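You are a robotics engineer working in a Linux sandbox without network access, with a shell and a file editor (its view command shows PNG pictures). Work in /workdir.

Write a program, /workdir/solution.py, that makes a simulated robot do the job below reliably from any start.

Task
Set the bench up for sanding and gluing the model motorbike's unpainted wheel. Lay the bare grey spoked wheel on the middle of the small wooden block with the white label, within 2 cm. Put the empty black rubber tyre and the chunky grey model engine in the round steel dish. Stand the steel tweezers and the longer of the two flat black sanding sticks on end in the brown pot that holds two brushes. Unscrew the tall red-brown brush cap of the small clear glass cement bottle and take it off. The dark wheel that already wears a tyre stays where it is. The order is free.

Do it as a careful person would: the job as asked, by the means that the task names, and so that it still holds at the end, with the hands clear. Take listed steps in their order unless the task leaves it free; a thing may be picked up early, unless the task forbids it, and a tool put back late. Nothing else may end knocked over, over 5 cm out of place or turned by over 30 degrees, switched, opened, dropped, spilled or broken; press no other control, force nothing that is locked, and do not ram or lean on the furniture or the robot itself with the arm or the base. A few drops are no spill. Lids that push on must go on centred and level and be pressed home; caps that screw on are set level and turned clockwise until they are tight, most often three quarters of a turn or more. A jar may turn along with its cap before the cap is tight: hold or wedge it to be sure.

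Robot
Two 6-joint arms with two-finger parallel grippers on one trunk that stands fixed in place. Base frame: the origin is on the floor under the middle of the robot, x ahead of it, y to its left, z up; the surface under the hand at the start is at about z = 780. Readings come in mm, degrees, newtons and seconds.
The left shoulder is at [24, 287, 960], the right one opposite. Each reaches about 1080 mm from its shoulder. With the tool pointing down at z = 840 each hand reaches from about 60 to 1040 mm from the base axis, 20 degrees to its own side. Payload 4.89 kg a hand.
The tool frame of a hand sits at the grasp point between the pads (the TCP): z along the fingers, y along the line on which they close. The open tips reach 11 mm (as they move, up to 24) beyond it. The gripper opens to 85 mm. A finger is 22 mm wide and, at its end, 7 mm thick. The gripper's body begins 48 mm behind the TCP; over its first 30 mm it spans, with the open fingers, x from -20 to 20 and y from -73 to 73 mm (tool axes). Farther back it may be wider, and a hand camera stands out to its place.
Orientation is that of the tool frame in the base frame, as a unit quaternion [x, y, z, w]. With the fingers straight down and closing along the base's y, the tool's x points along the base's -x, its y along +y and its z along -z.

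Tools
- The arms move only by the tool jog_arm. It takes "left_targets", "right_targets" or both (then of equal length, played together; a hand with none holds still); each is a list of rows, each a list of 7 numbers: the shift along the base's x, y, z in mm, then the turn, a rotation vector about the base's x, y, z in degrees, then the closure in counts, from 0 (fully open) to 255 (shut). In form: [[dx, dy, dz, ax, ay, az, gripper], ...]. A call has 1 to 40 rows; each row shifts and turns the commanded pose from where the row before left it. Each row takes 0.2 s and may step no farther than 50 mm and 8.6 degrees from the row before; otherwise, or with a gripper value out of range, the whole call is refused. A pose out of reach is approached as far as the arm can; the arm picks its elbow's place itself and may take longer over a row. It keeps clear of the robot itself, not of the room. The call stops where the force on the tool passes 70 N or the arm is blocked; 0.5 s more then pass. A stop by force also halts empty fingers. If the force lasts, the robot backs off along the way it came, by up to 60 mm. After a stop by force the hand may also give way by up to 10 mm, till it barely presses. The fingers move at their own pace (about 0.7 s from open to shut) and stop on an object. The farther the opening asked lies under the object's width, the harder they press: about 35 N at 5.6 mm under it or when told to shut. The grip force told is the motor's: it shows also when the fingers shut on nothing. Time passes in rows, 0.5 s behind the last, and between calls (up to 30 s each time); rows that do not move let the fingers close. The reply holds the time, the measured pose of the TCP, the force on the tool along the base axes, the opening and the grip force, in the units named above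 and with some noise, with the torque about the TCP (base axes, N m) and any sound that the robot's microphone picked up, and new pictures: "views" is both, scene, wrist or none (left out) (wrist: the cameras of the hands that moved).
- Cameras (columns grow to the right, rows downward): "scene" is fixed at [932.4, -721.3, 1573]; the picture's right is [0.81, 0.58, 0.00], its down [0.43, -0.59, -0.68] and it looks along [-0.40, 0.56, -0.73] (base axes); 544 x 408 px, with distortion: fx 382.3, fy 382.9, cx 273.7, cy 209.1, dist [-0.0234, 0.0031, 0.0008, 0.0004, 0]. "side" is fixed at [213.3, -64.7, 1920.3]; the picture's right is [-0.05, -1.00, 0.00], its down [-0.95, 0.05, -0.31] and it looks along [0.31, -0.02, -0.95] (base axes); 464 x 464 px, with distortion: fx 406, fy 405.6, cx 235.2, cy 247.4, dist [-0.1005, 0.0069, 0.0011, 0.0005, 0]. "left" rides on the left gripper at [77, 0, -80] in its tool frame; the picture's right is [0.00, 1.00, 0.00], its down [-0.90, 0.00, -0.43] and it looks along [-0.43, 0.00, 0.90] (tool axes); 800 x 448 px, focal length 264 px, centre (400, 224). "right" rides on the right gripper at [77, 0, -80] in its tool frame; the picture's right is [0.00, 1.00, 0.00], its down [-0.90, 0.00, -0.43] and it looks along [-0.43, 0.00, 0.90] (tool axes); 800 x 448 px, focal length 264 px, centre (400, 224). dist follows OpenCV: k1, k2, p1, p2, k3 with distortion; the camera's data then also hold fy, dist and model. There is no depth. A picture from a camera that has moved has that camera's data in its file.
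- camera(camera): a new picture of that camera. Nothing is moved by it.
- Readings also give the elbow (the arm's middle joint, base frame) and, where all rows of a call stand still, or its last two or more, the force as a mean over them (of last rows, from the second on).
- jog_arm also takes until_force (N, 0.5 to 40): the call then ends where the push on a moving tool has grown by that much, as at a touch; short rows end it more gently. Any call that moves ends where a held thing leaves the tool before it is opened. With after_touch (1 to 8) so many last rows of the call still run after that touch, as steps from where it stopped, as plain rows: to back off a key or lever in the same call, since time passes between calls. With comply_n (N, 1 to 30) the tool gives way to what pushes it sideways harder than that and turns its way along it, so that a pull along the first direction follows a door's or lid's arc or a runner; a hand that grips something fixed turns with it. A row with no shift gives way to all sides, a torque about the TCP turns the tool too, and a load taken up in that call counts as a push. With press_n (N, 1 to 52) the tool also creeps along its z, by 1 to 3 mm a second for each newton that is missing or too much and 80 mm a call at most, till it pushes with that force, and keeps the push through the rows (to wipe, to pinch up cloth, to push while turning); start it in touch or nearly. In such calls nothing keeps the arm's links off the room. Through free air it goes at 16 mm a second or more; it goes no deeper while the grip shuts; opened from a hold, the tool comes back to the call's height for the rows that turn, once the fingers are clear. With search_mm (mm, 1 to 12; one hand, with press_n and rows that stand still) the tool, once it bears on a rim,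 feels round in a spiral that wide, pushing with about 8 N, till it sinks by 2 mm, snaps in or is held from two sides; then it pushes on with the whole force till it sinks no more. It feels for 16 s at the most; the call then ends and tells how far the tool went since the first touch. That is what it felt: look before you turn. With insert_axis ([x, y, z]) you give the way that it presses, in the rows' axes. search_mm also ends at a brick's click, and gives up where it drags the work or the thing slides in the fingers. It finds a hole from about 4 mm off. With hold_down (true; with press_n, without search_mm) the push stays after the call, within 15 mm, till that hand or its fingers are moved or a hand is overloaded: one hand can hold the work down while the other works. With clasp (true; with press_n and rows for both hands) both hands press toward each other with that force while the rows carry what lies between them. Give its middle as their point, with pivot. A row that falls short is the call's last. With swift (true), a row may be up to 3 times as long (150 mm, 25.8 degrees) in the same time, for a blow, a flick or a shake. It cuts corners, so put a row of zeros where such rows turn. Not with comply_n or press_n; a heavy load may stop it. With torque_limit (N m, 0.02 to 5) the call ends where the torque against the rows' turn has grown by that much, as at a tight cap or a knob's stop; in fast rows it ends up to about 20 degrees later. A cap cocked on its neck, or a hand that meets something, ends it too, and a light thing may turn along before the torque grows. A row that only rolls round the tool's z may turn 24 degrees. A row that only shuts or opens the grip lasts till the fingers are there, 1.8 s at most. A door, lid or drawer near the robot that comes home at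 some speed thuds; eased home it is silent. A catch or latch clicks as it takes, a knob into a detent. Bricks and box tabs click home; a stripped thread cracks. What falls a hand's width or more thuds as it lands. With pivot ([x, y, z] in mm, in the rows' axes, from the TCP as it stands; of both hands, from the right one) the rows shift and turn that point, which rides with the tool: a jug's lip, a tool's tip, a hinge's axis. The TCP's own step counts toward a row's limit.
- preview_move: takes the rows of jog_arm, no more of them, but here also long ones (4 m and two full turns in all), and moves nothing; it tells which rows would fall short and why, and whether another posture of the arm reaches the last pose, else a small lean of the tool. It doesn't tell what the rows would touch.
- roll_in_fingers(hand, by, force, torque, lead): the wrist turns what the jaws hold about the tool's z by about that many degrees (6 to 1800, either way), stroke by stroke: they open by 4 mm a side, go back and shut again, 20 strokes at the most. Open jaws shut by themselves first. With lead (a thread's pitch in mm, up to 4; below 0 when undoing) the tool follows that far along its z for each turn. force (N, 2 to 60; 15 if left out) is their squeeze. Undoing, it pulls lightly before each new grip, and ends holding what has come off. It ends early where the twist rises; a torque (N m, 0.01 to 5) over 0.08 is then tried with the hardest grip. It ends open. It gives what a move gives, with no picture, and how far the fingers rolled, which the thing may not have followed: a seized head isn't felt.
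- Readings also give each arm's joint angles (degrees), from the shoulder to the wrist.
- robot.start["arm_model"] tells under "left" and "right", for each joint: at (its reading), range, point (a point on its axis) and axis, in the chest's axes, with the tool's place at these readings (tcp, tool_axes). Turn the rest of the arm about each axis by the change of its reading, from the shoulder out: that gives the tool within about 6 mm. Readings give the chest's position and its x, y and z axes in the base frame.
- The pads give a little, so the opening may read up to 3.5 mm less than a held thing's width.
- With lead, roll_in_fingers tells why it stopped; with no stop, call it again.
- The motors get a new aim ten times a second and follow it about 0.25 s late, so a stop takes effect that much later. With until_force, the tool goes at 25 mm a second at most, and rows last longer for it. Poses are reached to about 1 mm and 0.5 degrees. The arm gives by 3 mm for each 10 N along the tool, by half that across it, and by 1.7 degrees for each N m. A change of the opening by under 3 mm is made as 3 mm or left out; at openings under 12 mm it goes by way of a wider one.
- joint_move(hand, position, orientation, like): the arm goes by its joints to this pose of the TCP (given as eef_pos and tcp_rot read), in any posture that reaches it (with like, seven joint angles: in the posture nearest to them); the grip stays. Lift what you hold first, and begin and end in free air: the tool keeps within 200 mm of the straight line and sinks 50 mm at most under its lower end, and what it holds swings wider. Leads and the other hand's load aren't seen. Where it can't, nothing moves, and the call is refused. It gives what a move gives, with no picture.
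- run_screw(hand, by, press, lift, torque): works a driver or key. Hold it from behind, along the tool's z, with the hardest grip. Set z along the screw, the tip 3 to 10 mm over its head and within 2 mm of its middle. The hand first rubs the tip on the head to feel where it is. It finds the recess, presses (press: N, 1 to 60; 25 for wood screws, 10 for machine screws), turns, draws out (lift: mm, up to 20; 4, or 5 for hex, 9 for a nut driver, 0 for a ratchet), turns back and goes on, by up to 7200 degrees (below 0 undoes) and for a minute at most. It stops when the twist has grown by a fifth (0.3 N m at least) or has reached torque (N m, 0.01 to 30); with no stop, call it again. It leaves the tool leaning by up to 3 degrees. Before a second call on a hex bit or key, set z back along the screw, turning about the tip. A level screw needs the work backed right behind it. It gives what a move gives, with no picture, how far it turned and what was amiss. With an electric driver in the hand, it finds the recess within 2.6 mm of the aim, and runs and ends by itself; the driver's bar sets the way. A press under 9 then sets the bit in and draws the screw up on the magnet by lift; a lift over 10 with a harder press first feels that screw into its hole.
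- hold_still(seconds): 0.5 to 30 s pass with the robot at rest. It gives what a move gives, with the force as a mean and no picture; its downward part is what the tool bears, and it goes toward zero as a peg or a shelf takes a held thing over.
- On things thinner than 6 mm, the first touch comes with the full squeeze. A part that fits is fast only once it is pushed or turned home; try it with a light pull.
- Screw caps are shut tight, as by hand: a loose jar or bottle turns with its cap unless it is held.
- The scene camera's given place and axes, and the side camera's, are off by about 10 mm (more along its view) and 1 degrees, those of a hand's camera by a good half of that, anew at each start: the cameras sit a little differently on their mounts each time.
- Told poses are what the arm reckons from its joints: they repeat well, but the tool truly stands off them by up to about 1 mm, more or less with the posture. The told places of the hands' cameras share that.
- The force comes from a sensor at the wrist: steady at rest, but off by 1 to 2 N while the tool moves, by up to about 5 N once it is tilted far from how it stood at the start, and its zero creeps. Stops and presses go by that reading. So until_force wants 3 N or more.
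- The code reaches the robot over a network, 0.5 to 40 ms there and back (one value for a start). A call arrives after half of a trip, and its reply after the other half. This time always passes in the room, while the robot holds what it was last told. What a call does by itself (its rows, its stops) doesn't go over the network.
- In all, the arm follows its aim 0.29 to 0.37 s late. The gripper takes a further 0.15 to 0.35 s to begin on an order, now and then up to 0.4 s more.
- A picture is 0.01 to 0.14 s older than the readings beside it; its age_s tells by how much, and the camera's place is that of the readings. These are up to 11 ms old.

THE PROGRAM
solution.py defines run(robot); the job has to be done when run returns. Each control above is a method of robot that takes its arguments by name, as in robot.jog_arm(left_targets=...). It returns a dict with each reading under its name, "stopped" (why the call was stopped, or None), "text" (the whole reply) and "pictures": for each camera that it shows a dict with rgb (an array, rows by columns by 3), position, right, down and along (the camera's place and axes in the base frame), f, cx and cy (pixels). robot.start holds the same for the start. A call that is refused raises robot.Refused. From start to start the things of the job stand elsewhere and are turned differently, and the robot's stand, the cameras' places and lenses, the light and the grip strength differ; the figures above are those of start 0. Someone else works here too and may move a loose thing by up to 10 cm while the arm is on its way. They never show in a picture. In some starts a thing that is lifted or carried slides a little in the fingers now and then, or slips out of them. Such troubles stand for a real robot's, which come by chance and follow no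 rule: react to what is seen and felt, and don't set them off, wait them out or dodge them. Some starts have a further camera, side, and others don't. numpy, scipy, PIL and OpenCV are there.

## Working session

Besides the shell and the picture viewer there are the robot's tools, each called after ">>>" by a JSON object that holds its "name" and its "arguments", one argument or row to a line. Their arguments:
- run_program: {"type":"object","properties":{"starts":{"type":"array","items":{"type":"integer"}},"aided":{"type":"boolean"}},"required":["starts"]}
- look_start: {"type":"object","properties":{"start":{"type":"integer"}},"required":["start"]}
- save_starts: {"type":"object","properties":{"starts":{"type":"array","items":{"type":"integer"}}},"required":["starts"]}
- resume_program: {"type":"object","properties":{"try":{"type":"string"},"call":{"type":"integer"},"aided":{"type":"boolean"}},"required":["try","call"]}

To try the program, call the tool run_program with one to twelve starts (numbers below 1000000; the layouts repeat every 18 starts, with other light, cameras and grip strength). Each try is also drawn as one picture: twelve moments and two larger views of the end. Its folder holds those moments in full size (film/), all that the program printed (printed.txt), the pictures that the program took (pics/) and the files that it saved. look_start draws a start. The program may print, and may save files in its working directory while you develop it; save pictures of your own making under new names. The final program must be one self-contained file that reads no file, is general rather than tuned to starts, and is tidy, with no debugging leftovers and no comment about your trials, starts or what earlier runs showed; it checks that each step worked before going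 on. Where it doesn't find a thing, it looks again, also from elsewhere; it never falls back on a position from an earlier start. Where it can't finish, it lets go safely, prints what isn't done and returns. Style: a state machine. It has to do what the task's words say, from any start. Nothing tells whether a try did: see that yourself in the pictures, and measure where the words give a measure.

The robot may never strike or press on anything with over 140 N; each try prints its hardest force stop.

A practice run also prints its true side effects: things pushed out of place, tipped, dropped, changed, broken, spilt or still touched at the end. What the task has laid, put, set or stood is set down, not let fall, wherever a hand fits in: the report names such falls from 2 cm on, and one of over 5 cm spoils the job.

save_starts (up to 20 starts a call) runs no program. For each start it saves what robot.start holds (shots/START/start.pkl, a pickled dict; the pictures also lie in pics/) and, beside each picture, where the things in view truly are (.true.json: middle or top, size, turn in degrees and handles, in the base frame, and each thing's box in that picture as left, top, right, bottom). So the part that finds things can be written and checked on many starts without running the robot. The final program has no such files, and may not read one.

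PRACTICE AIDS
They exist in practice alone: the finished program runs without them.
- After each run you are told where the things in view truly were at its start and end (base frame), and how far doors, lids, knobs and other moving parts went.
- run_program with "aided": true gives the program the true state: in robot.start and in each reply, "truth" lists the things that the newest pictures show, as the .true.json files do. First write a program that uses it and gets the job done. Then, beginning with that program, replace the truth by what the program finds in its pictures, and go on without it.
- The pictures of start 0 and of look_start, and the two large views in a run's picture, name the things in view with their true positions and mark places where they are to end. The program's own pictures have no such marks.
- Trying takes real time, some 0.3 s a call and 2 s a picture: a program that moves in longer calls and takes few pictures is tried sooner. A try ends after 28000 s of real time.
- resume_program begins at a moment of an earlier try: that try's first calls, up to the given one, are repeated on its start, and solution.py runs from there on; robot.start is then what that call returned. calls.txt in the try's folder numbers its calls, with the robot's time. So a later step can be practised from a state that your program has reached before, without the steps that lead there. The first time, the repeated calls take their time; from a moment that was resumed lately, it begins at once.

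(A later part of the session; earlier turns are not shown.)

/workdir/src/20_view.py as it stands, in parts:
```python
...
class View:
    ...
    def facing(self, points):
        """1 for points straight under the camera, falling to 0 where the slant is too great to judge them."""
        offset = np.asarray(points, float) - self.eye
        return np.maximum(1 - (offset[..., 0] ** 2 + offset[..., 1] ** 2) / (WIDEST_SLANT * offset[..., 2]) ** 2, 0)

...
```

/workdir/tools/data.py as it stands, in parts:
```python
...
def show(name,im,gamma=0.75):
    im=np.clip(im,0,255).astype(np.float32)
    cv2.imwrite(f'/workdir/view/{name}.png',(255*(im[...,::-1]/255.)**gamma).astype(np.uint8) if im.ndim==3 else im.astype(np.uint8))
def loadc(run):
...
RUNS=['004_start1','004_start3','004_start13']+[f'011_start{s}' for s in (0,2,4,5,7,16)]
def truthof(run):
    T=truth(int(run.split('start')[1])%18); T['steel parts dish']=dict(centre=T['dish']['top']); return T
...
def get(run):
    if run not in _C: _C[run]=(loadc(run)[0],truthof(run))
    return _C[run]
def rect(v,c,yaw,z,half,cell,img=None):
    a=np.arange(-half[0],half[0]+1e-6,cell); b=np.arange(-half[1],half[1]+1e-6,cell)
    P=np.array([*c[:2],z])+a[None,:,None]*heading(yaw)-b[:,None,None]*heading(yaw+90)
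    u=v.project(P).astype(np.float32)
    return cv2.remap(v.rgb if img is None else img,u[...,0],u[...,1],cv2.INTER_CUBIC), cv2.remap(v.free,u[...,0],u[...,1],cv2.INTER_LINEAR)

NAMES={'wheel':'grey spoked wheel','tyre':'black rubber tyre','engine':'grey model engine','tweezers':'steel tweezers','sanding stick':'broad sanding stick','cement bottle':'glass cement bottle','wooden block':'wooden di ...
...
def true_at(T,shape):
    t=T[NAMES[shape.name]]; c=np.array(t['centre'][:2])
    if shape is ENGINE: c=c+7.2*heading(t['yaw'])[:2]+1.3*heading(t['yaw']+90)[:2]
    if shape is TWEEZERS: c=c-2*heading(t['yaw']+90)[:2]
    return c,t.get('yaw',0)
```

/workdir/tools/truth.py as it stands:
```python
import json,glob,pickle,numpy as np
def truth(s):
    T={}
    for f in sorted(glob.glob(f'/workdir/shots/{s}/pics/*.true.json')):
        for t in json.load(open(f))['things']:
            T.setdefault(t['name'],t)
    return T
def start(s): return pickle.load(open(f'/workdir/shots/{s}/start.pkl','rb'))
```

```bash
cd /workdir && cat src/30_rig.py tools/data.py dev/collect.py
```

```text
# ---------------------------------------------------------------------------- moving

# Room that the arms keep out of, as boxes (low corner, high corner).
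FIXTURES = np.array([
    [[900, -2000, 1190], [2000, 2000, 2000]],       # the shelf
    [[1120, -2000, 0], [2000, 2000, 2000]],         # the wall
    [[-200, -50, 0], [50, 50, 2000]],               # the robot's mast
    [[-200, -600, 0], [175, 600, 800]],             # the robot's mounting plate
], float)
LAMP_CORNER = np.array([690.0, 420.0, 1175.0])      # until it is seen, the lamp may hang anywhere beyond this
LAMP_RADIUS = 85.0
BENCH_GRID = Grid(120.0, -700.0, 201, 281, 5.0)


class Setback(Exception):
    """A step did not work; the state machine decides what follows."""


class Relief:
    """How high things stand on the bench, for keeping hands and loads clear of them."""

    def __init__(self, height):
        self.height, self.cache = height, {}

    def gap(self, centres, radii):
        """Height of each ball above the lowest place where it could rest."""
        gaps = np.empty(centres.shape[:-1])
        sizes = np.ceil(radii / 5) * 5
        for size in np.unique(sizes):
            if size not in self.cache:
                span = np.arange(-size, size + 1, BENCH_GRID.cell)
                depth = size ** 2 - span[:, None] ** 2 - span ** 2
                self.cache[size] = ndimage.grey_dilation(self.height, footprint=depth >= 0, structure=np.sqrt(np.abs(depth)))
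            part = centres[..., sizes == size, :]
            gaps[..., sizes == size] = part[..., 2] - BENCH_GRID.sample(self.cache[size], part) + size - radii[sizes == size]
        return gaps


class Rig:
    """The robot: checked routes, moves, readings and pictures."""

    def __init__(self, robot):
        self.robot, self.reply = robot, robot.start
        self.left, self.right = Arm("left", robot.start), Arm("right", robot.start)
        self.mounts = {}
        self.lamp = LAMP_CORNER
        self.relief = Relief(np.full((BENCH_GRID.rows, BENCH_GRID.cols), BENCH + 135))

    def other(self, arm):
        return self.left if arm is self.right else self.right

    def reading(self, arm, name):
        return np.array(self.reply[f"{arm.name}_{name}"], float)

    def margins(self, arm, poses, opening=None, reaching=False, other_pose=None):
        """For each pose, the least of its joint slack and its gaps to bench, room and other arm.

        With reaching, the fingers and their load may touch what is on the bench."""
        slack, centres, radii = arm.posture(poses, opening)
        floor = self.relief.gap(centres, radii)
        if reaching:
            count = len(hand_balls(0))
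            floor[:, :4] = floor[:, count:count + len(arm.load)] = np.inf
        outside = np.maximum(FIXTURES[:, 0] - centres[:, :, None], centres[:, :, None] - FIXTURES[:, 1])
        room = np.minimum(np.linalg.norm(np.maximum(outside, 0), axis=-1).min(-1),
                          np.linalg.norm(np.maximum(self.lamp - centres, 0), axis=-1) - LAMP_RADIUS) - radii
        own = np.linalg.norm(centres[:, :-16, None] - centres[:, None, -13:], axis=-1) - radii[:-16, None] - radii[-13:] - 22
        other = self.other(arm)
        _, balls, sizes = other.posture(other.pose if other_pose is None else other_pose)
        apart = np.linalg.norm(centres[:, :, None] - balls[0], axis=-1) - radii[:, None] - sizes
        if reaching:
            apart[:, :4, :4] = np.inf
        return np.min([slack, floor.min(1), room.min(1) + 5, own.min((1, 2)), apart.min((1, 2))], 0)

    def route(self, arm, goal, start=None, margin=6.0):
        """The lowest clear way (up, across, down) to a pose, as a list of corner poses, or None."""
        start = arm.pose if start is None else start
        if self.margins(arm, goal)[0] < min(margin, 3):
            return None
        detours = [None] + [(x, y * arm.inward) for x, y in ((560, -150), (480, 50), (620, -350))]
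        for detour, level in itertools.product(detours, (0, 20, 45, 75, 110, 150, 200)):
            level += min(start[2], goal[2])
            corners = [raised(start, max(level - start[2], 0)), raised(goal, max(level - goal[2], 0)), np.array(goal, float)]
            if detour:
                middle = (corners[0] + corners[1]) / 2
                corners.insert(1, np.array([*detour, middle[2], middle[3], 0.0]))
            legs = [between(a, b, 20, 6) for a, b in zip([start] + corners, corners)]
            ends = self.margins(arm, np.array([start, goal])).min()
            if self.margins(arm, np.vstack(legs)).min() >= min(margin, ends - 1):
                return corners
        return None

    def follow(self, arm, poses, opening=None, **options):
        """Plays one row for each pose. Returns why the move stopped, or None."""
        arm.opening = arm.opening if opening is None else float(np.clip(opening, 0, FULL_OPEN))
        closure = int(round(255 * (1 - arm.opening / FULL_OPEN)))
        for first in range(0, len(poses), 40):
            rows, pose, axes = [], arm.pose, arm.axes
            for following in poses[first:first + 40]:
                turn = Rotation.from_matrix(tool_axes(following) @ axes.T).as_rotvec(degrees=True)
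                rows.append([*np.round([*(following[:3] - pose[:3]), *turn], 4).tolist(), closure])
                pose, axes = np.array(following, float), tool_axes(following)
            self.reply = self.robot.jog_arm(**{arm.name + "_targets": rows}, **options)
            arm.pose, arm.axes = pose, axes
            short = np.linalg.norm(self.reading(arm, "eef_pos") - pose[:3]) > 12
            if self.reply["stopped"] or short:
                arm.adopt(self.reply)
                return self.reply["stopped"] or "the arm fell short"
        return None

    def move(self, arm, corners, step=45.0, opening=None):
        """Moves through corner poses and insists on arriving."""
        corners = [arm.pose] + list(corners)
        poses = []
        for a, b in zip(corners, corners[1:]):
            if np.abs(b - a).max() > 0.01:
                poses += [*between(a, b, step), b]
        why = self.follow(arm, poses or [arm.pose], opening)
        if why:
            raise Setback(f"the {arm.name} hand was stopped: {why}")

    def travel(self, arm, goal, step=45.0, opening=None):
        corners = self.route(arm, goal)
        if corners is None:
            raise Setback(f"no clear way for the {arm.name} hand")
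        self.move(arm, corners, step, opening)

    def park(self, arm):
        """Takes a hand out to its own side, clear of the work."""
        goal = np.array([330.0, -690.0 * arm.inward, 1060.0, -20.0 * arm.inward, 0.0])
        if np.abs(arm.pose - goal).max() > 5:
            self.travel(arm, goal)

    def feel(self, arm, goal, force=4.0):
        """Creeps towards a pose until something resists. Returns the distance left, or None if nothing did."""
        why = self.follow(arm, [*between(arm.pose, goal, 4.0), goal], until_force=force)
        if why and "as was asked" not in why:
            raise Setback(f"the {arm.name} hand was stopped: {why}")
        return float(np.linalg.norm(arm.pose[:3] - goal[:3])) if why else None

    def grip(self, arm, opening):
        """Drives the fingers and returns the opening that they come to."""
        self.follow(arm, [arm.pose], opening)
        return float(self.reading(arm, "opening"))

    def look(self, arm):
        picture = self.robot.camera(camera=arm.name)["pictures"][arm.name]
        pose, opening = arm.measured(self.reply), float(self.reading(arm, "opening"))
        hulls = [pose[:3] + hull @ tool_axes(pose).T for hull in finger_hulls(opening)]
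        balls = []
        for each in (arm, self.other(arm)):
            _, centres, radii = each.posture(each.pose)
            balls.append(np.column_stack([centres[0], radii * 1.15]))
        return View(picture, arm.name, hulls, np.vstack([balls[0][len(hand_balls(0)):], balls[1]]), self.mounts.get(arm.name))
import sys,pickle,glob,os,time; sys.path.insert(0,'/workdir/tools')
from truth import *
def source(*parts):
    return ''.join(open(f).read() for f in sorted(glob.glob('/workdir/src/*.py')) if not parts or os.path.basename(f)[:2] in parts)
exec(source())
def load(run):
    d=pickle.load(open(f'/workdir/runs/{run}/views.pkl','rb')); out={}
    for k,vs in d['views'].items():
        out[k]=[]
        for s in vs:
            v=View.__new__(View); v.__dict__.update(s); v.rgb=v.rgb.astype(np.float32); out[k].append(v)
    return out,d['mounts']
def show(name,im,gamma=0.75):
    im=np.clip(im,0,255).astype(np.float32)
    cv2.imwrite(f'/workdir/view/{name}.png',(255*(im[...,::-1]/255.)**gamma).astype(np.uint8) if im.ndim==3 else im.astype(np.uint8))
def loadc(run):
    f=f'/workdir/runs/{run}/cal.pkl'; V,M=load(run)
    if not os.path.exists(f):
        for h in M:
            sv=[v for v in V['survey'] if v.hand==h]
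            for v in sv: v.remount(np.zeros(6))
            M[h]=adjust(sv,np.zeros(6),(1,6))
        pickle.dump((M,[(v.eye,v.axes) for v in V['survey']]),open(f,'wb'))
    M,P=pickle.load(open(f,'rb'))
    for k,vs in V.items():
        for v in vs: v.remount(M[v.hand])
    for v,(e,a) in zip(V['survey'],P): v.eye,v.axes=e,a
    for k,vs in V.items():
        for v in vs: v.mask_robot(13); v.tone=tones(v.rgb); v.edges=edge_field(v.tone)
    return V,M

RUNS=['004_start1','004_start3','004_start13']+[f'011_start{s}' for s in (0,2,4,5,7,16)]
def truthof(run):
    T=truth(int(run.split('start')[1])%18); T['steel parts dish']=dict(centre=T['dish']['top']); return T
_C={}
def get(run):
    if run not in _C: _C[run]=(loadc(run)[0],truthof(run))
    return _C[run]
def rect(v,c,yaw,z,half,cell,img=None):
    a=np.arange(-half[0],half[0]+1e-6,cell); b=np.arange(-half[1],half[1]+1e-6,cell)
    P=np.array([*c[:2],z])+a[None,:,None]*heading(yaw)-b[:,None,None]*heading(yaw+90)
    u=v.project(P).astype(np.float32)
    return cv2.remap(v.rgb if img is None else img,u[...,0],u[...,1],cv2.INTER_CUBIC), cv2.remap(v.free,u[...,0],u[...,1],cv2.INTER_LINEAR)

NAMES={'wheel':'grey spoked wheel','tyre':'black rubber tyre','engine':'grey model engine','tweezers':'steel tweezers','sanding stick':'broad sanding stick','cement bottle':'glass cement bottle','wooden block':'wooden display base','steel dish':'steel parts dish','brush pot':'brush pot'}
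SHAPES=[WHEEL,TYRE,ENGINE,TWEEZERS,STICK,BOTTLE,BLOCK,DISH,POT]
def true_at(T,shape):
    t=T[NAMES[shape.name]]; c=np.array(t['centre'][:2])
    if shape is ENGINE: c=c+7.2*heading(t['yaw'])[:2]+1.3*heading(t['yaw']+90)[:2]
    if shape is TWEEZERS: c=c-2*heading(t['yaw']+90)[:2]
    return c,t.get('yaw',0)

import pickle
SURVEY = [(470, 350, 1020, 20, -20), (340, 170, 1020, -20, -15), (480, 60, 1020, -40, 0), (560, 180, 1000, 50, 0),
          (640, 120, 1000, -60, -20), (730, 110, 990, 35, -5), (770, 20, 980, -15, 10)]
def close_poses(rig, arm, xy, height=200):
    best = None
    for tilt in (0, -15, 15, -30):
        for dy in range(-150, 151, 30):
            yaw = bearing(np.array(xy) - arm.base[:2]) + dy
            c = (height) * np.tan(np.radians(tilt + 13))
            poses = np.array([pose_with([*xy, MAT + height] - heading(yaw) * (c + a) + heading(yaw + 90) * b, CAMERA_IN_TOOL, yaw, tilt) for a, b in ((50, 0), (0, 70), (-50, 0), (0, -70))])
            if rig.margins(arm, poses).min() > 8:
                cost = abs(dy) / 5 + abs(tilt)
                if best is None or cost < best[0]: best = (cost, poses)
def run(robot):
    rig = Rig(robot); log = {}
    T = {t['name']: t for t in robot.start['truth']}
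    def snap(arm, key):
        v = rig.look(arm); log.setdefault(key, []).append(v); return v
    rig.park(rig.right)
    for arm in (rig.left, rig.right):
        for x, y, z, yaw, tilt in SURVEY:
            s = -arm.inward
            rig.travel(arm, np.array([x, y * s, z, yaw * s, tilt], float)); snap(arm, 'survey')
        m = adjust([v for v in log['survey'] if v.hand == arm.name], np.zeros(6), (1, 6)); print(arm.name, m)
        rig.mounts[arm.name] = m
        if arm is rig.left:
            for p in ((560, 170, 1080, 50, 60), (480, 380, 1080, 25, 60)):
                try: rig.travel(arm, np.array(p, float)); snap(arm, 'lamp')
                except Setback as e: print(p, e)
            rig.park(arm)
    H = np.full((BENCH_GRID.rows, BENCH_GRID.cols), BENCH + 60)
    H[np.linalg.norm(BENCH_GRID.points() - T['brush pot']['centre'][:2], axis=-1) < 75] = 912
    rig.relief = Relief(H); rig.lamp = np.array(T['glass cement bottle']['centre']) * [1, 1, 0] + [-89, 606, 1173]
    T['steel parts dish'] = dict(centre=T['dish']['top'])
    for arm, names in ((rig.right, ('broad sanding stick', 'glass cement bottle', 'brush pot', 'steel tweezers', 'grey model engine')), (rig.left, ('grey spoked wheel', 'black rubber tyre', 'wooden display base', 'steel parts dish'))):
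        for n in names:
            for h in ((270,) if n == 'brush pot' else (200, 240, 280)):
                poses = close_poses(rig, arm, T[n]['centre'][:2], h)
                if poses is not None: break
            if poses is None: print('no view', n); continue
            for p in poses:
                rig.travel(arm, p); snap(arm, n)
        rig.park(arm)
    for vs in log.values():
        for v in vs: v.rgb = v.rgb.astype(np.uint8); v.free = None
    pickle.dump(dict(views={k: [vars(v) for v in vs] for k, vs in log.items()}, mounts=rig.mounts), open('views.pkl', 'wb'))
    pickle.dump((rig.mounts, [(v.eye, v.axes) for v in log['survey']]), open('cal.pkl', 'wb'))
```

```bash
cd /workdir && cat dev/t_find.py dev/t_sw2.py dev/e3.py dev/e5.py dev/e6.py dev/base.py tools/truth.py; ls runs view | head -100
```

```text
import sys; sys.path.insert(0,'tools')
from data import *
mode=sys.argv[1]; only=sys.argv[2:] 
R={}; S={}
for run in RUNS:
    V,M=loadc(run); T=truthof(run); t0=time.time()
    sc=Scan(V['survey'],Grid(130,-600,600,800,1.5))
    for sh in SHAPES:
        if only and not any(o in sh.name for o in only): continue
        c,yaw=true_at(T,sh); n=NAMES[sh.name]
        if mode=='close':
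            if n not in V: continue
            sc=Scan(V[n],Grid.around(c,140))
        foot=780 if sh in (BLOCK,DISH,POT) else 782
        C=sc.search(sh,foot,8); F=[fit(sc.views,sh,k,(777,787)) for k in C]
        ok=[np.linalg.norm(f.at[:2]-c)<12 for f in F]
        tr=max([f for f,o in zip(F,ok) if o],key=lambda f:f.score,default=None); fa=max([f for f,o in zip(F,ok) if not o],key=lambda f:f.score)
        b=np.array(T['glass cement bottle']['centre'][:2])
        S.setdefault(sh.name,[]).append([tr.score,fa.score,np.linalg.norm(tr.at[:2]-c),tr.at[2],ok.index(True)] if tr else [np.nan,fa.score]+[np.nan]*3)
        R.setdefault(sh.name,[]).append(f"{run[9:]:>2} "+(f"rank {ok.index(True)} {tr.score:.2f} d {(tr.at[:2]-c).round(1)} z {tr.at[2]:.1f} a {wrap(tr.turn-yaw,180 if sh is STICK else 360) if sh.turnable else 0:.1f}" if tr else 'MISSED')+f" | {fa.score:.2f} {(fa.at[:2]-b).round()}")
    print(run,round(time.time()-t0,1),end='; ')

for k,v in S.items():
    v=np.array(v); print(f"\n{k:14} true {np.nanmin(v[:,0]):.2f}..{np.nanmax(v[:,0]):.2f} false {v[:,1].max():.2f} gap {np.nanmin(v[:,0]-v[:,1]):.2f} err {np.nanmean(v[:,2]):.1f}/{np.nanmax(v[:,2]):.1f} z {np.nanmean(v[:,3]):.1f} rank {np.nanmax(v[:,4])} missed {np.isnan(v[:,0]).sum()}",end='')
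    if only: print(); print('\n'.join(R[k]),end='')

import sys; sys.path.insert(0,'tools')
from data import *
LEVELS=np.r_[778:812:2.,812:850:3.]
def texture(v,s=1.0):
    t=cv2.GaussianBlur(v.tone,(0,0),s) if s else v.tone
    band=(t-cv2.GaussianBlur(t,(0,0),4))[...,:2]
    return band/np.sqrt(cv2.GaussianBlur((band*band).sum(2),(0,0),4)+1.0)[...,None]
def volume(views,grid,s):
    P=[texture(v,s) for v in views]; C=[]
    for z in LEVELS:
        s0=s1=s2=w2=np.float32(1e-4)
        for v,p in zip(views,P):
            w=v.weight(grid,z); f=v.flatten(p,grid,z); fw=f*w[...,None]
            s0=s0+w; w2=w2+w*w; s1=s1+fw; s2=s2+fw[...,0]*f[...,0]+fw[...,1]*f[...,1]
        pairs=s0*s0-w2; mean2=s1[...,0]**2+s1[...,1]**2
        var=(s0*s2-mean2)/(pairs+0.05); en=s2/s0
        C.append(cv2.GaussianBlur(var-en*np.clip(pairs/(pairs+0.05),0,1),(0,0),1.0))
    return np.stack(C,-1)
def sgm(C,p1,p2):
    tot=np.zeros_like(C)
    for c,t in ((C,tot),(C[::-1],tot[::-1]),(C.swapaxes(0,1),tot.swapaxes(0,1)),(C.swapaxes(0,1)[::-1],tot.swapaxes(0,1)[::-1])):
        prev=np.zeros_like(c[0])
        for i in range(len(c)):
            prev=c[i]+np.minimum(np.minimum(prev,ndimage.minimum_filter1d(prev,3,axis=1)+p1),p2); prev-=prev.min(1,keepdims=True); t[i]+=prev
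    return tot
def cm(h,lo=776,hi=830): return cv2.applyColorMap(np.clip((h-lo)/(hi-lo)*255,0,255).astype(np.uint8),cv2.COLORMAP_TURBO)[...,::-1].astype(np.float32)
def height(views,grid,s,p1,p2,bias):
    C=volume(views,grid,s)+(bias*np.clip((LEVELS-784)/6,0,1)).astype(np.float32)
    return LEVELS[sgm(C,p1,p2).argmin(-1)]
if __name__=='__main__':
    rows=[]
    for run in ('011_start2','011_start5','011_start7'):
        V,M=loadc(run); T=truthof(run); a=[]
        for n in ('broad sanding stick','steel tweezers','grey model engine','black rubber tyre','steel parts dish'):
            g=Grid.around(T[n]['centre'],140); t0=time.time(); a.append(cm(height(V[n],g,0,0.15,1.2,0.03)))
        rows.append(np.hstack(a)); print(time.time()-t0)
    show('a',np.vstack(rows),1)
    rows=[]
    for run in ('011_start2','011_start5'):
        V,M=loadc(run); t0=time.time(); rows.append(cm(height(V['survey'],Grid(130,-600,450,600,2.),1.0,0.08,0.6,0.03))); print(time.time()-t0)
    show('b',np.hstack(rows),1)

def pad_point(width, tilt, depth):
    x, z = np.meshgrid(np.linspace(-11, 11, 45), tip_reach(width) - np.linspace(0, 37, 75))
    height = -x * np.sin(np.radians(tilt)) - z * np.cos(np.radians(tilt))
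    height -= height.min()
    low = height <= depth
    return np.array([x[low].mean(), 0.0, z[low].mean()]), height[low].mean()

def run(robot):
    rig = Rig(robot); L, R = rig.left, rig.right
    T = {t['name']: t for t in robot.start['truth']}
    def tell(tag, arm, *names, cam='side'):
        r = robot.camera(camera=cam); t = {t['name']: t for t in r['truth']}
        print(tag, arm.pose.round(1), 'open', rig.reading(arm, 'opening'), 'F', rig.reading(arm, 'wrist_force'), [(n, [t[n].get(k) for k in ('centre', 'yaw', 'tilt', 'foot_top_z')]) for n in names if n in t])
        return t
    H = np.full((BENCH_GRID.rows, BENCH_GRID.cols), MAT)
    P = BENCH_GRID.points(); bot = np.array(T['glass cement bottle']['centre'][:2])
    for xy, r, z in ((T['brush pot']['centre'][:2], 45, 910), (T['dish']['top'][:2], 55, 822), (bot + [-254, -197], 35, 830), (bot + [-199, -81], 50, 820), (bot, 21, 840)):
        H[np.linalg.norm(P - xy, axis=-1) < r] = z
    rig.relief = Relief(H); rig.lamp = np.array([*(bot + [-89, 606]), 1173])
    rig.park(R)
    def top(arm, name, xy, yaw, width, depth, base, dest, dz, dyaw):
        pt, h = pad_point(width, 0, depth)
        g = pose_with([*xy, base + 2 + h], pt, yaw, 0)
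        rig.travel(arm, raised(g, 50), opening=width + 16); print('feel', rig.feel(arm, g, 6))
        print(name, 'width', rig.grip(arm, width - 10), rig.reading(arm, 'grip_force'))
        rig.move(arm, [raised(g, 60)], 20); tell('lifted', arm, name, cam=arm.name)
        p = np.array([*dest, g[2] - base + dz, dyaw, 0]); rig.travel(arm, raised(p, 70), 30); tell('over', arm, name, cam=arm.name)
        rig.move(arm, [raised(p, 30)]); print('feel', rig.feel(arm, raised(p, -15), 4), 'surface', arm.pose[2] - g[2] + base)
        rig.grip(arm, rig.reading(arm, 'opening') + 8); rig.move(arm, [raised(p, 30), raised(p, 90)], 20); tell('put', arm, name, 'steel parts dish', cam=arm.name)
    c = lambda n: np.array(T[n]['centre'][:2]); dish = np.array(T['dish']['top'][:2])
    0 and top(L, 'grey spoked wheel', c('grey spoked wheel'), 0, 56, 12, MAT, c('wooden display base'), 797.5, 0)
    top(L, 'black rubber tyre', c('black rubber tyre'), 0, 62, 11, MAT, dish + [12, 0], 790, 0)
    rig.park(L); top(R, 'grey model engine', c('grey model engine'), wrap(T['grey model engine']['yaw'], 180), 38, 22, MAT, dish - [13, 0], 795, -90)
    rig.park(R); rig.travel(L, np.array([*(dish + [40, 0]), 900, 0, 0])); tell('dish', L, 'grey model engine', 'black rubber tyre', cam='left')
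    rig.park(L)
    pot = c('brush pot'); br = np.mean([c('green paint brush'), c('white paint brush')], 0) - pot; lean = bearing(br)
    for name, length, width, depth, inset, side in (('steel tweezers', 105, 4, 6, 15, 1), ('broad sanding stick', 135, 22, 3.5, 20, -1)):
        arm = R; axis = T[name]['yaw'] + (180 if 'stick' in name else 0); base = T[name]['foot_top_z'][0] + (1 if 'tw' in name else 0)
        end = c(name) - heading(axis)[:2] * (length / 2 - inset)
        best = None
        for sigma, alpha, far in itertools.product((-1, 1), (30, 20, 40), (0, 1)):
            for yaw in arm.yaws(axis + (180 if sigma < 0 else 0), end):
                pt, h = pad_point(width, sigma * alpha, depth)
                g = pose_with([*end, base + 0.7 + h], pt, yaw, sigma * alpha)
                foot = tool_axes(g).T @ (np.array([*(end + heading(axis)[:2] * (length - inset)), base + 2]) - g[:3])
                out = lean + 90 * side
                hand_side = out + 180 * far
                for y1 in arm.yaws(hand_side + (180 if sigma < 0 else 0), pot):
                    lam = 10 * np.sign(-np.cos(np.radians(y1 - out)))
                    p = pose_with([*(pot + heading(out)[:2] * 18), 791], foot, y1, lam - sigma * (90 - alpha))
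                    m = min(rig.margins(arm, [g], width + 10, True)[0] + 10, rig.margins(arm, [raised(p, 90), raised(p, 30)], width, True).min(), 20) - abs(alpha - 30) / 5 - 3 * far - 3 * (sigma > 0)
                    if best is None or m > best[0]: best = (m, g, p, foot, pt)
        m, g, p, foot, pt = best; print(name, 'plan', m, g.round(), p.round())
        rig.travel(arm, raised(g, 50), opening=width + 12); tell('hover', arm, name, cam=arm.name)
        rig.move(arm, [raised(g, 12)]); print('feel', rig.feel(arm, raised(g, -5), 4), arm.pose[2] - g[2])
        rig.move(arm, [raised(arm.pose, 0.7 + tip_reach(width) - tip_reach(width + 12))], 2)
        print(name, 'width', rig.grip(arm, 0), rig.reading(arm, 'grip_force'), rig.reading(arm, 'wrist_force'))
        rig.move(arm, [raised(g, 60)], 20); tell('lifted', arm, name, cam=arm.name)
        arm.load = np.array([[*(pt + (foot - pt) * k), 8] for k in np.linspace(0.2, 1, 5)])
        rig.travel(arm, raised(p, 135), 30); tell('over', arm, name, cam=arm.name)
        rig.move(arm, [raised(p, 90)]); print('feel', rig.feel(arm, raised(p, -15), 3), 'floor', arm.pose[2] - p[2] + 791); tell('in', arm, name, cam=arm.name)
        rig.grip(arm, width + 10); arm.load = np.zeros((0, 4))
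        back = arm.pose + np.r_[-tool_axes(arm.pose)[:, 2] * 50, 0, 0]
        rig.move(arm, [back, raised(back, 80)], 15); tell('put', arm, name, 'green paint brush', 'white paint brush', cam=arm.name)
    rig.travel(R, np.array([*(pot + [40, 0]), 990, 0, 0]), opening=85); tell('pot', R, 'steel tweezers', 'broad sanding stick', cam='right')
    rig.park(R)

def run(robot):
    rig = Rig(robot); L, R = rig.left, rig.right
    T = {t['name']: t for t in robot.start['truth']}
    def tell(tag, cam='right'):
        r = robot.camera(camera=cam); t = {t['name']: t for t in r['truth']}
        print(tag, [(n[-6:], [t[n].get(k) for k in ('centre', 'yaw', 'tilt', 'foot_top_z')]) for n in ('glass cement bottle', 'brown brush cap') if n in t])
    def still():
        rig.reply = robot.hold_still(seconds=0.5)
        return np.r_[rig.reading(L, 'wrist_force'), rig.reading(R, 'wrist_force')]
    H = np.full((BENCH_GRID.rows, BENCH_GRID.cols), MAT)
    P = BENCH_GRID.points(); bot = np.array(T['glass cement bottle']['centre'][:2])
    for xy, r, z in ((T['brush pot']['centre'][:2], 45, 910), (T['dish']['top'][:2], 55, 822), (bot + [-254, -197], 35, 830), (bot + [-199, -81], 50, 820), (T['grey model engine']['centre'][:2], 30, 810)):
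        H[np.linalg.norm(P - xy, axis=-1) < r] = z
    rig.relief = Relief(H); rig.lamp = np.array([*(bot + [-89, 606]), 1173])
    rig.park(R)
    best = None
    turnp = lambda b, up=0: pose_with([*bot, MAT + 46 + up], [0, 0, tip_reach(27) - 4], b, 35)
    back = lambda p, d: p + np.r_[-tool_axes(p)[:, 2] * d, 0, 0]
    for a in range(0, 360, 10):
        for y in L.yaws(a, bot):
            hold = pose_with([*bot, MAT + 17.5], [0, 0, tip_reach(42) - 10], y, -60)
            mh = rig.margins(L, [hold, back(hold, 70)], 60, True).min()
            if mh < 3: continue
            for y2 in R.yaws(a, bot):
                L.opening = 42
                m = rig.margins(R, [turnp(y2 + d, u) for d in (-30, 0, 30) for u in (0, 50)], 36, True, hold).min()
                L.opening = 85
                sc = min(m + 10, mh)
                if best is None or sc > best[0]: best = (sc, hold, y2)
    sc, hold, y2 = best; print(sc, hold, y2)
    rig.travel(L, back(hold, 70), opening=64)
    print('feel', rig.feel(L, hold, 6)); f0 = still(); print(f0); print(rig.grip(L, 0), rig.reading(L, 'grip_force'), still()); tell('held', 'left')
    rig.travel(R, raised(turnp(y2 - 30), 45), opening=42); print('feel', rig.feel(R, turnp(y2 - 30), 6))
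    for k in range(12):
        a = still(); w = rig.grip(R, 15); b = still()
        why = rig.follow(R, [turnp(y2 + d, (d + 30) / 360 * 2.5) for d in np.linspace(-30, 30, 10)[1:]])
        c = still(); tq = rig.reading(R, 'torque'); tell(f'{k} turned')
        top = R.pose.copy(); rig.move(R, [raised(top, 4)], 2); d = still(); tell(f'{k} pulled')
        print(k, w, why, 'grip', (b - a).round(1), 'turn', (c - a).round(1), 'pull', (d - c).round(1), tq)
        if k >= 8: break
        rig.move(R, [top], 2); rig.grip(R, 36)
        rig.follow(R, [turnp(y2 + d) for d in np.linspace(30, -30, 10)[1:]])
    for up in (8, 12, 16, 24, 32, 50):
        rig.move(R, [raised(top, up)], 4); d = still(); print(up, (d - c).round(1))
        if abs(d - c).max() > 12: return
    tell('up'); tell('', 'left')
    rig.move(R, [raised(R.pose, 30) + [-80, -60, 0, 0, 0]], 20)
    rig.grip(L, 60); rig.move(L, [back(hold, 60), raised(back(hold, 60), 80)], 20); tell('left', 'left'); rig.park(L)
    spot = bot + [-130, 150]
    cands = [pose_with([*spot, MAT + 13.5], [0, 0, tip_reach(27) - 4], y, -55) for y in range(-170, 171, 10)]
    m = rig.margins(R, cands, 27, True); print(m.round()); p = cands[int(np.argmax(np.minimum(m, 10) - [abs(q[3] - R.pose[3]) / 100 for q in cands]))]
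    rig.travel(R, raised(p, 40), 30); print('feel', rig.feel(R, raised(p, -5), 3.5), R.pose[2] - p[2]); tell('down')
    rig.grip(R, 38); tell('open'); rig.move(R, [raised(p, 40), raised(p, 90)], 15); tell('laid')
    robot.hold_still(seconds=10); tell('laid')
    rig.park(R)

def run(robot):
    rig = Rig(robot); L, R = rig.left, rig.right
    T = {t['name']: t for t in robot.start['truth']}
    def tell(tag, arm, *names, cam='side'):
        r = robot.camera(camera=cam); t = {t['name']: t for t in r['truth']}
        print(tag, arm.pose.round(1), 'open', rig.reading(arm, 'opening'), 'F', rig.reading(arm, 'wrist_force'), [(n[-6:], [(np.array(t[n]['centre']) - [*dish, 794]).tolist()] + [t[n].get(k) for k in ('yaw', 'tilt', 'foot_top_z')]) for n in names if n in t])
        return t
    H = np.full((BENCH_GRID.rows, BENCH_GRID.cols), MAT)
    P = BENCH_GRID.points(); bot = np.array(T['glass cement bottle']['centre'][:2])
    for xy, r, z in ((T['brush pot']['centre'][:2], 45, 910), (T['dish']['top'][:2], 55, 822), (bot + [-254, -197], 35, 830), (bot + [-199, -81], 50, 820)):
        H[np.linalg.norm(P - xy, axis=-1) < r] = z
    rig.relief = Relief(H); rig.lamp = np.array([*(bot + [-89, 606]), 1173])
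    rig.park(R)
    c = lambda n: np.array(T[n]['centre'][:2]); dish = np.array(T['dish']['top'][:2]); arm = L
    name = 'grey model engine'
    g = pose_with([*c(name), MAT + 8], [0, 0, tip_reach(30)], wrap(T[name]['yaw'], 180), 0)
    rig.travel(arm, raised(g, 50), opening=55); print('feel', rig.feel(arm, g, 5))
    print(name, 'width', rig.grip(arm, 20), rig.reading(arm, 'grip_force'))
    rig.move(arm, [raised(g, 60)], 20); tell('lifted', arm, name, cam=arm.name)
    p = np.array([*(dish + [-16, 0]), g[2] - MAT + 794, -90, 0]); rig.travel(arm, raised(p, 70), 30)
    rig.move(arm, [raised(p, 35)]); print('feel', rig.feel(arm, raised(p, -3), 4), 'surface', arm.pose[2] - g[2] + MAT)
    rig.grip(arm, 37); rig.move(arm, [raised(p, 30), raised(p, 90)], 20); tell('put', arm, name, 'steel parts dish', cam=arm.name)
    name = 'black rubber tyre'
    g = pose_with([*(c(name) + [-25, 0]), MAT + 1], [0, 0, tip_reach(10)], -90, 0)
    rig.travel(arm, raised(g, 50), opening=26); print('feel', rig.feel(arm, g, 5))
    print(name, 'width', rig.grip(arm, 3), rig.reading(arm, 'grip_force'))
    rig.move(arm, [raised(g, 60)], 20); tell('lifted', arm, name, cam=arm.name)
    p = np.array([*(dish + [29, 0]), g[2] - MAT + 794, 90, 0]); rig.travel(arm, raised(p, 70), 30); tell('over', arm, name, cam=arm.name)
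    rig.move(arm, [raised(p, 40)]); print('feel', rig.feel(arm, raised(p, 2), 4), 'surface', arm.pose[2] - g[2] + MAT); tell('touch', arm, name, 'grey model engine', 'steel parts dish', cam=arm.name)
    rig.grip(arm, 20); tell('open', arm, name, 'grey model engine', 'steel parts dish', cam=arm.name); rig.move(arm, [raised(p, 50), raised(p, 90)], 10); tell('put', arm, name, 'grey model engine', 'steel parts dish', cam=arm.name)
    rig.travel(L, np.array([*(dish + [40, 0]), 900, 0, 0]), opening=85); tell('dish', L, 'grey model engine', 'black rubber tyre', cam='left')
import numpy as np, cv2, pickle, os, sys, time
from scipy.spatial.transform import Rotation as Rot

def tool_frame(yaw, tilt=0.0):
    """yaw 0, tilt 0: fingers down, camera on the robot's side. tilt>0: fingers lean forward (away from the camera side)."""
    return (Rot.from_euler('z', yaw, degrees=True) * Rot.from_euler('y', -tilt, degrees=True)).as_matrix() @ np.diag([-1., 1., -1.])

class Bot:
    def __init__(s, robot):
        s.r = robot; s.last = robot.start; s.grip = {'left': 0, 'right': 0}; s.n = 0
    def pose(s, h):
        return np.array(s.last[h + '_eef_pos'], float), Rot.from_quat(s.last[h + '_tcp_rot']).as_matrix()
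    def rows(s, h, p, R, grip, step=45., turn=8.):
        p0, R0 = s.pose(h)
        d = np.asarray(p, float) - p0; a = Rot.from_matrix(R @ R0.T).as_rotvec(degrees=True)
        n = int(max(1, np.ceil(np.linalg.norm(d) / step), np.ceil(np.linalg.norm(a) / turn)))
        return [[*map(float, d / n), *map(float, a / n), int(grip)]] * n
    def move(s, h, p, R=None, grip=None, step=45., turn=8., **kw):
        if R is None: R = s.pose(h)[1]
        if grip is not None: s.grip[h] = grip
        rows = s.rows(h, p, R, s.grip[h], step, turn)
        while rows:
            s.last = s.r.jog_arm(**{h + '_targets': rows[:40]}, **kw); rows = rows[40:]
            if s.last['stopped']: print('STOPPED', s.last['stopped']); break
        q, Q = s.pose(h)
        print(h, 'to', np.round(p), 'err', np.round(q - p, 1), round(np.degrees(Rot.from_matrix(Q @ R.T).magnitude()), 1), 'F', s.last[h + '_wrist_force'], 'open', s.last[h + '_opening'], 'J', s.last[h + '_joint angles'])
        return s.last
    def close(s, h, grip):
        s.grip[h] = grip
        s.last = s.r.jog_arm(**{h + '_targets': [[0, 0, 0, 0, 0, 0, int(grip)]]})
        print(h, 'grip', grip, 'open', s.last[h + '_opening'], s.last[h + '_grip_force'], 'F', s.last[h + '_wrist_force'])
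        return s.last
    def snap(s, cam, name=None):
        r = s.r.camera(camera=cam); s.n += 1
        pic = r['pictures'][cam]
        pickle.dump(dict(pic=pic, reply={k: v for k, v in s.last.items() if k != 'pictures'}), open(f'{s.n:02d}_{name or cam}.pkl', 'wb'))
        return pic
def truth(r):
    return {t['name']: t for t in r['truth']}
import json,glob,pickle,numpy as np
def truth(s):
    T={}
    for f in sorted(glob.glob(f'/workdir/shots/{s}/pics/*.true.json')):
        for t in json.load(open(f))['things']:
            T.setdefault(t['name'],t)
    return T
def start(s): return pickle.load(open(f'/workdir/shots/{s}/start.pkl','rb'))
runs:
002_start0
003_start3
004_start1
004_start13
004_start3
005_start0
006_start0
007_start3
008_start3
009_start1
009_start3
010_start3
011_start0
011_start16
011_start2
011_start4
011_start5
011_start7
012_start0

view:
a.png
all_scene0.png
all_scene1.png
all_side0.png
all_side1.png
all_w0.png
all_w1.png
all_w2.png
all_w3.png
all_w4.png
b.png
```

View /workdir/start0/pics/000_side.png

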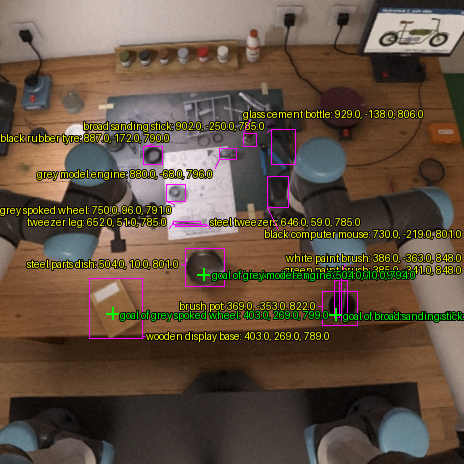

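View /workdir/start0/pics/000_scene.png

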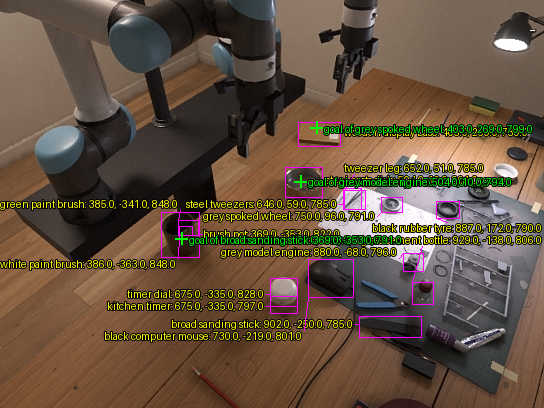

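```bash
cd /workdir && cat > dev/v_obj.py <<'E'
import sys; sys.path.insert(0,'tools')
from data import *
rows=[]
for run in RUNS:
    V,M=loadc(run); T=truthof(run); a=[]
    for sh,half,z,cell in ((STICK,(100,40),787,0.5),(TWEEZERS,(80,40),787,0.5),(ENGINE,(45,40),800,0.5),(BOTTLE,(40,40),838,0.5)):
        c,yaw=true_at(T,sh); n=NAMES[sh.name]
        vs=V.get(n,V['survey']); tot=0;w=1e-6
        for v in vs:
            im,fr=rect(v,c,yaw,z,half,cell); k=fr*v.facing([*c,z]); tot=tot+im*k[...,None]; w=w+k
        a.append(tot/w[...,None])
    rows.append(np.hstack(a))
show('a',np.vstack(rows),0.6)
E
time python dev/v_obj.py; python -c "
import sys; sys.path.insert(0,'tools')
from truth import *
for k,t in truth(0).items(): print(k,{a:b for a,b in t.items() if a not in('name','box')})
"
```

```text
grey spoked wheel {'centre': [750.0, 96.0, 791.0], 'size': [56.0, 56.0, 15.0], 'yaw': -97.0, 'tilt': 0, 'foot_top_z': [783.0, 798.0]}
wooden display base {'centre': [403.0, 269.0, 789.0], 'size': [100.0, 140.0, 18.0], 'yaw': 118.0, 'tilt': 0, 'foot_top_z': [780.0, 797.0]}
black rubber tyre {'centre': [887.0, 172.0, 790.0], 'corners': [[918.0, 172.0, 790.0], [887.0, 203.0, 790.0], [856.0, 172.0, 790.0], [887.0, 141.0, 790.0]], 'top_z': 796.0}
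dish {'top': [504.0, 10.0, 794.0], 'size': [68.0, 68.0], 'yaw': -150.0}
grey model engine {'centre': [880.0, -68.0, 796.0], 'size': [54.0, 40.0, 26.0], 'yaw': 93.0, 'tilt': 0, 'foot_top_z': [783.0, 809.0]}
steel tweezers {'centre': [646.0, 59.0, 785.0], 'size': [105.0, 7.0, 9.0], 'yaw': 85.0, 'tilt': 1, 'foot_top_z': [779.0, 790.0]}
brush pot {'centre': [369.0, -353.0, 822.0], 'size': [80.0, 80.0, 85.0], 'yaw': 3.0, 'tilt': 0, 'foot_top_z': [780.0, 865.0]}
broad sanding stick {'centre': [902.0, -250.0, 785.0], 'size': [135.0, 22.0, 4.0], 'yaw': -154.0, 'tilt': 0, 'foot_top_z': [783.0, 787.0]}
glass cement bottle {'centre': [929.0, -138.0, 806.0], 'size': [42.0, 42.0, 47.0], 'yaw': -94.0, 'tilt': 0, 'foot_top_z': [783.0, 830.0]}
green paint brush {'centre': [385.0, -341.0, 848.0], 'size': [5.0, 4.0, 150.0], 'yaw': 94.0, 'tilt': 39, 'foot_top_z': [788.0, 907.0]}
steel parts dish {'centre': [504.0, 10.0, 801.0], 'size': [110.0, 107.0, 42.0], 'yaw': -150.0, 'tilt': 0, 'foot_top_z': [780.0, 822.0]}
white paint brush {'centre': [386.0, -363.0, 848.0], 'size': [5.0, 4.0, 150.0], 'yaw': 93.0, 'tilt': 39, 'foot_top_z': [788.0, 907.0]}
tweezer leg {'centre': [652.0, 51.0, 785.0], 'moves': 'turns', 'axis': [-0.01, -0.02, 1.0], 'pivot': [646.0, 21.0, 784.0], 'now': -0.0, 'shut_open': [0.0, 6.0]}
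timer dial {'centre': [675.0, -335.0, 828.0], 'moves': 'turns', 'axis': [0.0, 0.0, -1.0], 'pivot': [675.0, -335.0, 819.0], 'now': 0.0, 'shut_open': [0.0, 355.0]}
kitchen timer {'centre': [675.0, -335.0, 797.0], 'size': [62.0, 62.0, 34.0], 'yaw': -90.0, 'tilt': 0, 'foot_top_z': [780.0, 814.0]}
black computer mouse {'centre': [730.0, -219.0, 801.0], 'size': [66.0, 112.0, 36.0], 'yaw': -87.0, 'tilt': 0, 'foot_top_z': [783.0, 819.0]}
real	0m54.400s
user	0m38.271s
sys	0m3.954s
```

View /workdir/view/a.png

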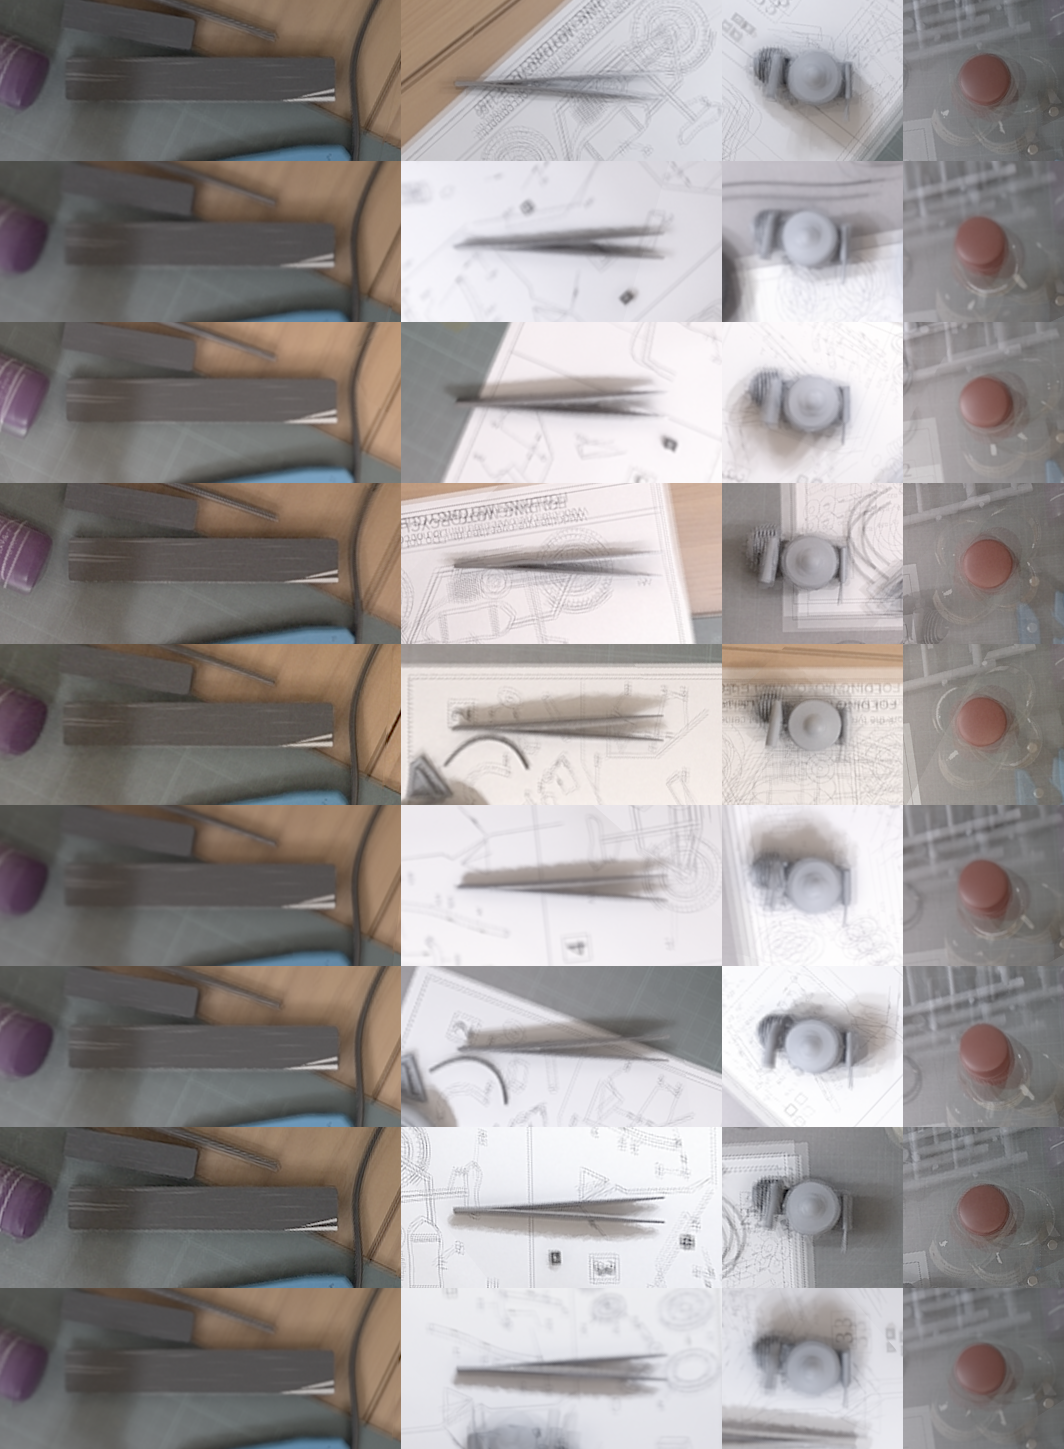

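```bash
cd /workdir && cat > dev/v_obj2.py <<'E'
import sys; sys.path.insert(0,'tools')
from data import *
rows=[];rows2=[]
for run in RUNS:
    V,M=loadc(run); T=truthof(run); a=[]
    for sh,half,z,cell in ((STICK,(100,30),787,0.6),(TWEEZERS,(80,30),787,0.6),(ENGINE,(45,30),803,0.6),(BOTTLE,(30,30),838,0.6)):
        c,yaw=true_at(T,sh); n=NAMES[sh.name]
        vs=V['survey']; tot=0;w=1e-6
        for v in vs:
            im,fr=rect(v,c,yaw,z,half,cell); k=fr*v.facing([*c,z]); tot=tot+im*k[...,None]; w=w+k
        a.append(tot/w[...,None])
    rows.append(np.hstack(a))
    c,yaw=true_at(T,TWEEZERS)
    rows2.append(np.hstack([rect(v,c,yaw,787,(65,22),0.4)[0] for v in V['steel tweezers'][:4]]))
show('a',np.vstack(rows),0.6); show('b',np.vstack(rows2),0.8)
E
time python dev/v_obj2.py
```

```text
real	0m56.987s
user	0m42.777s
sys	0m3.874s
```

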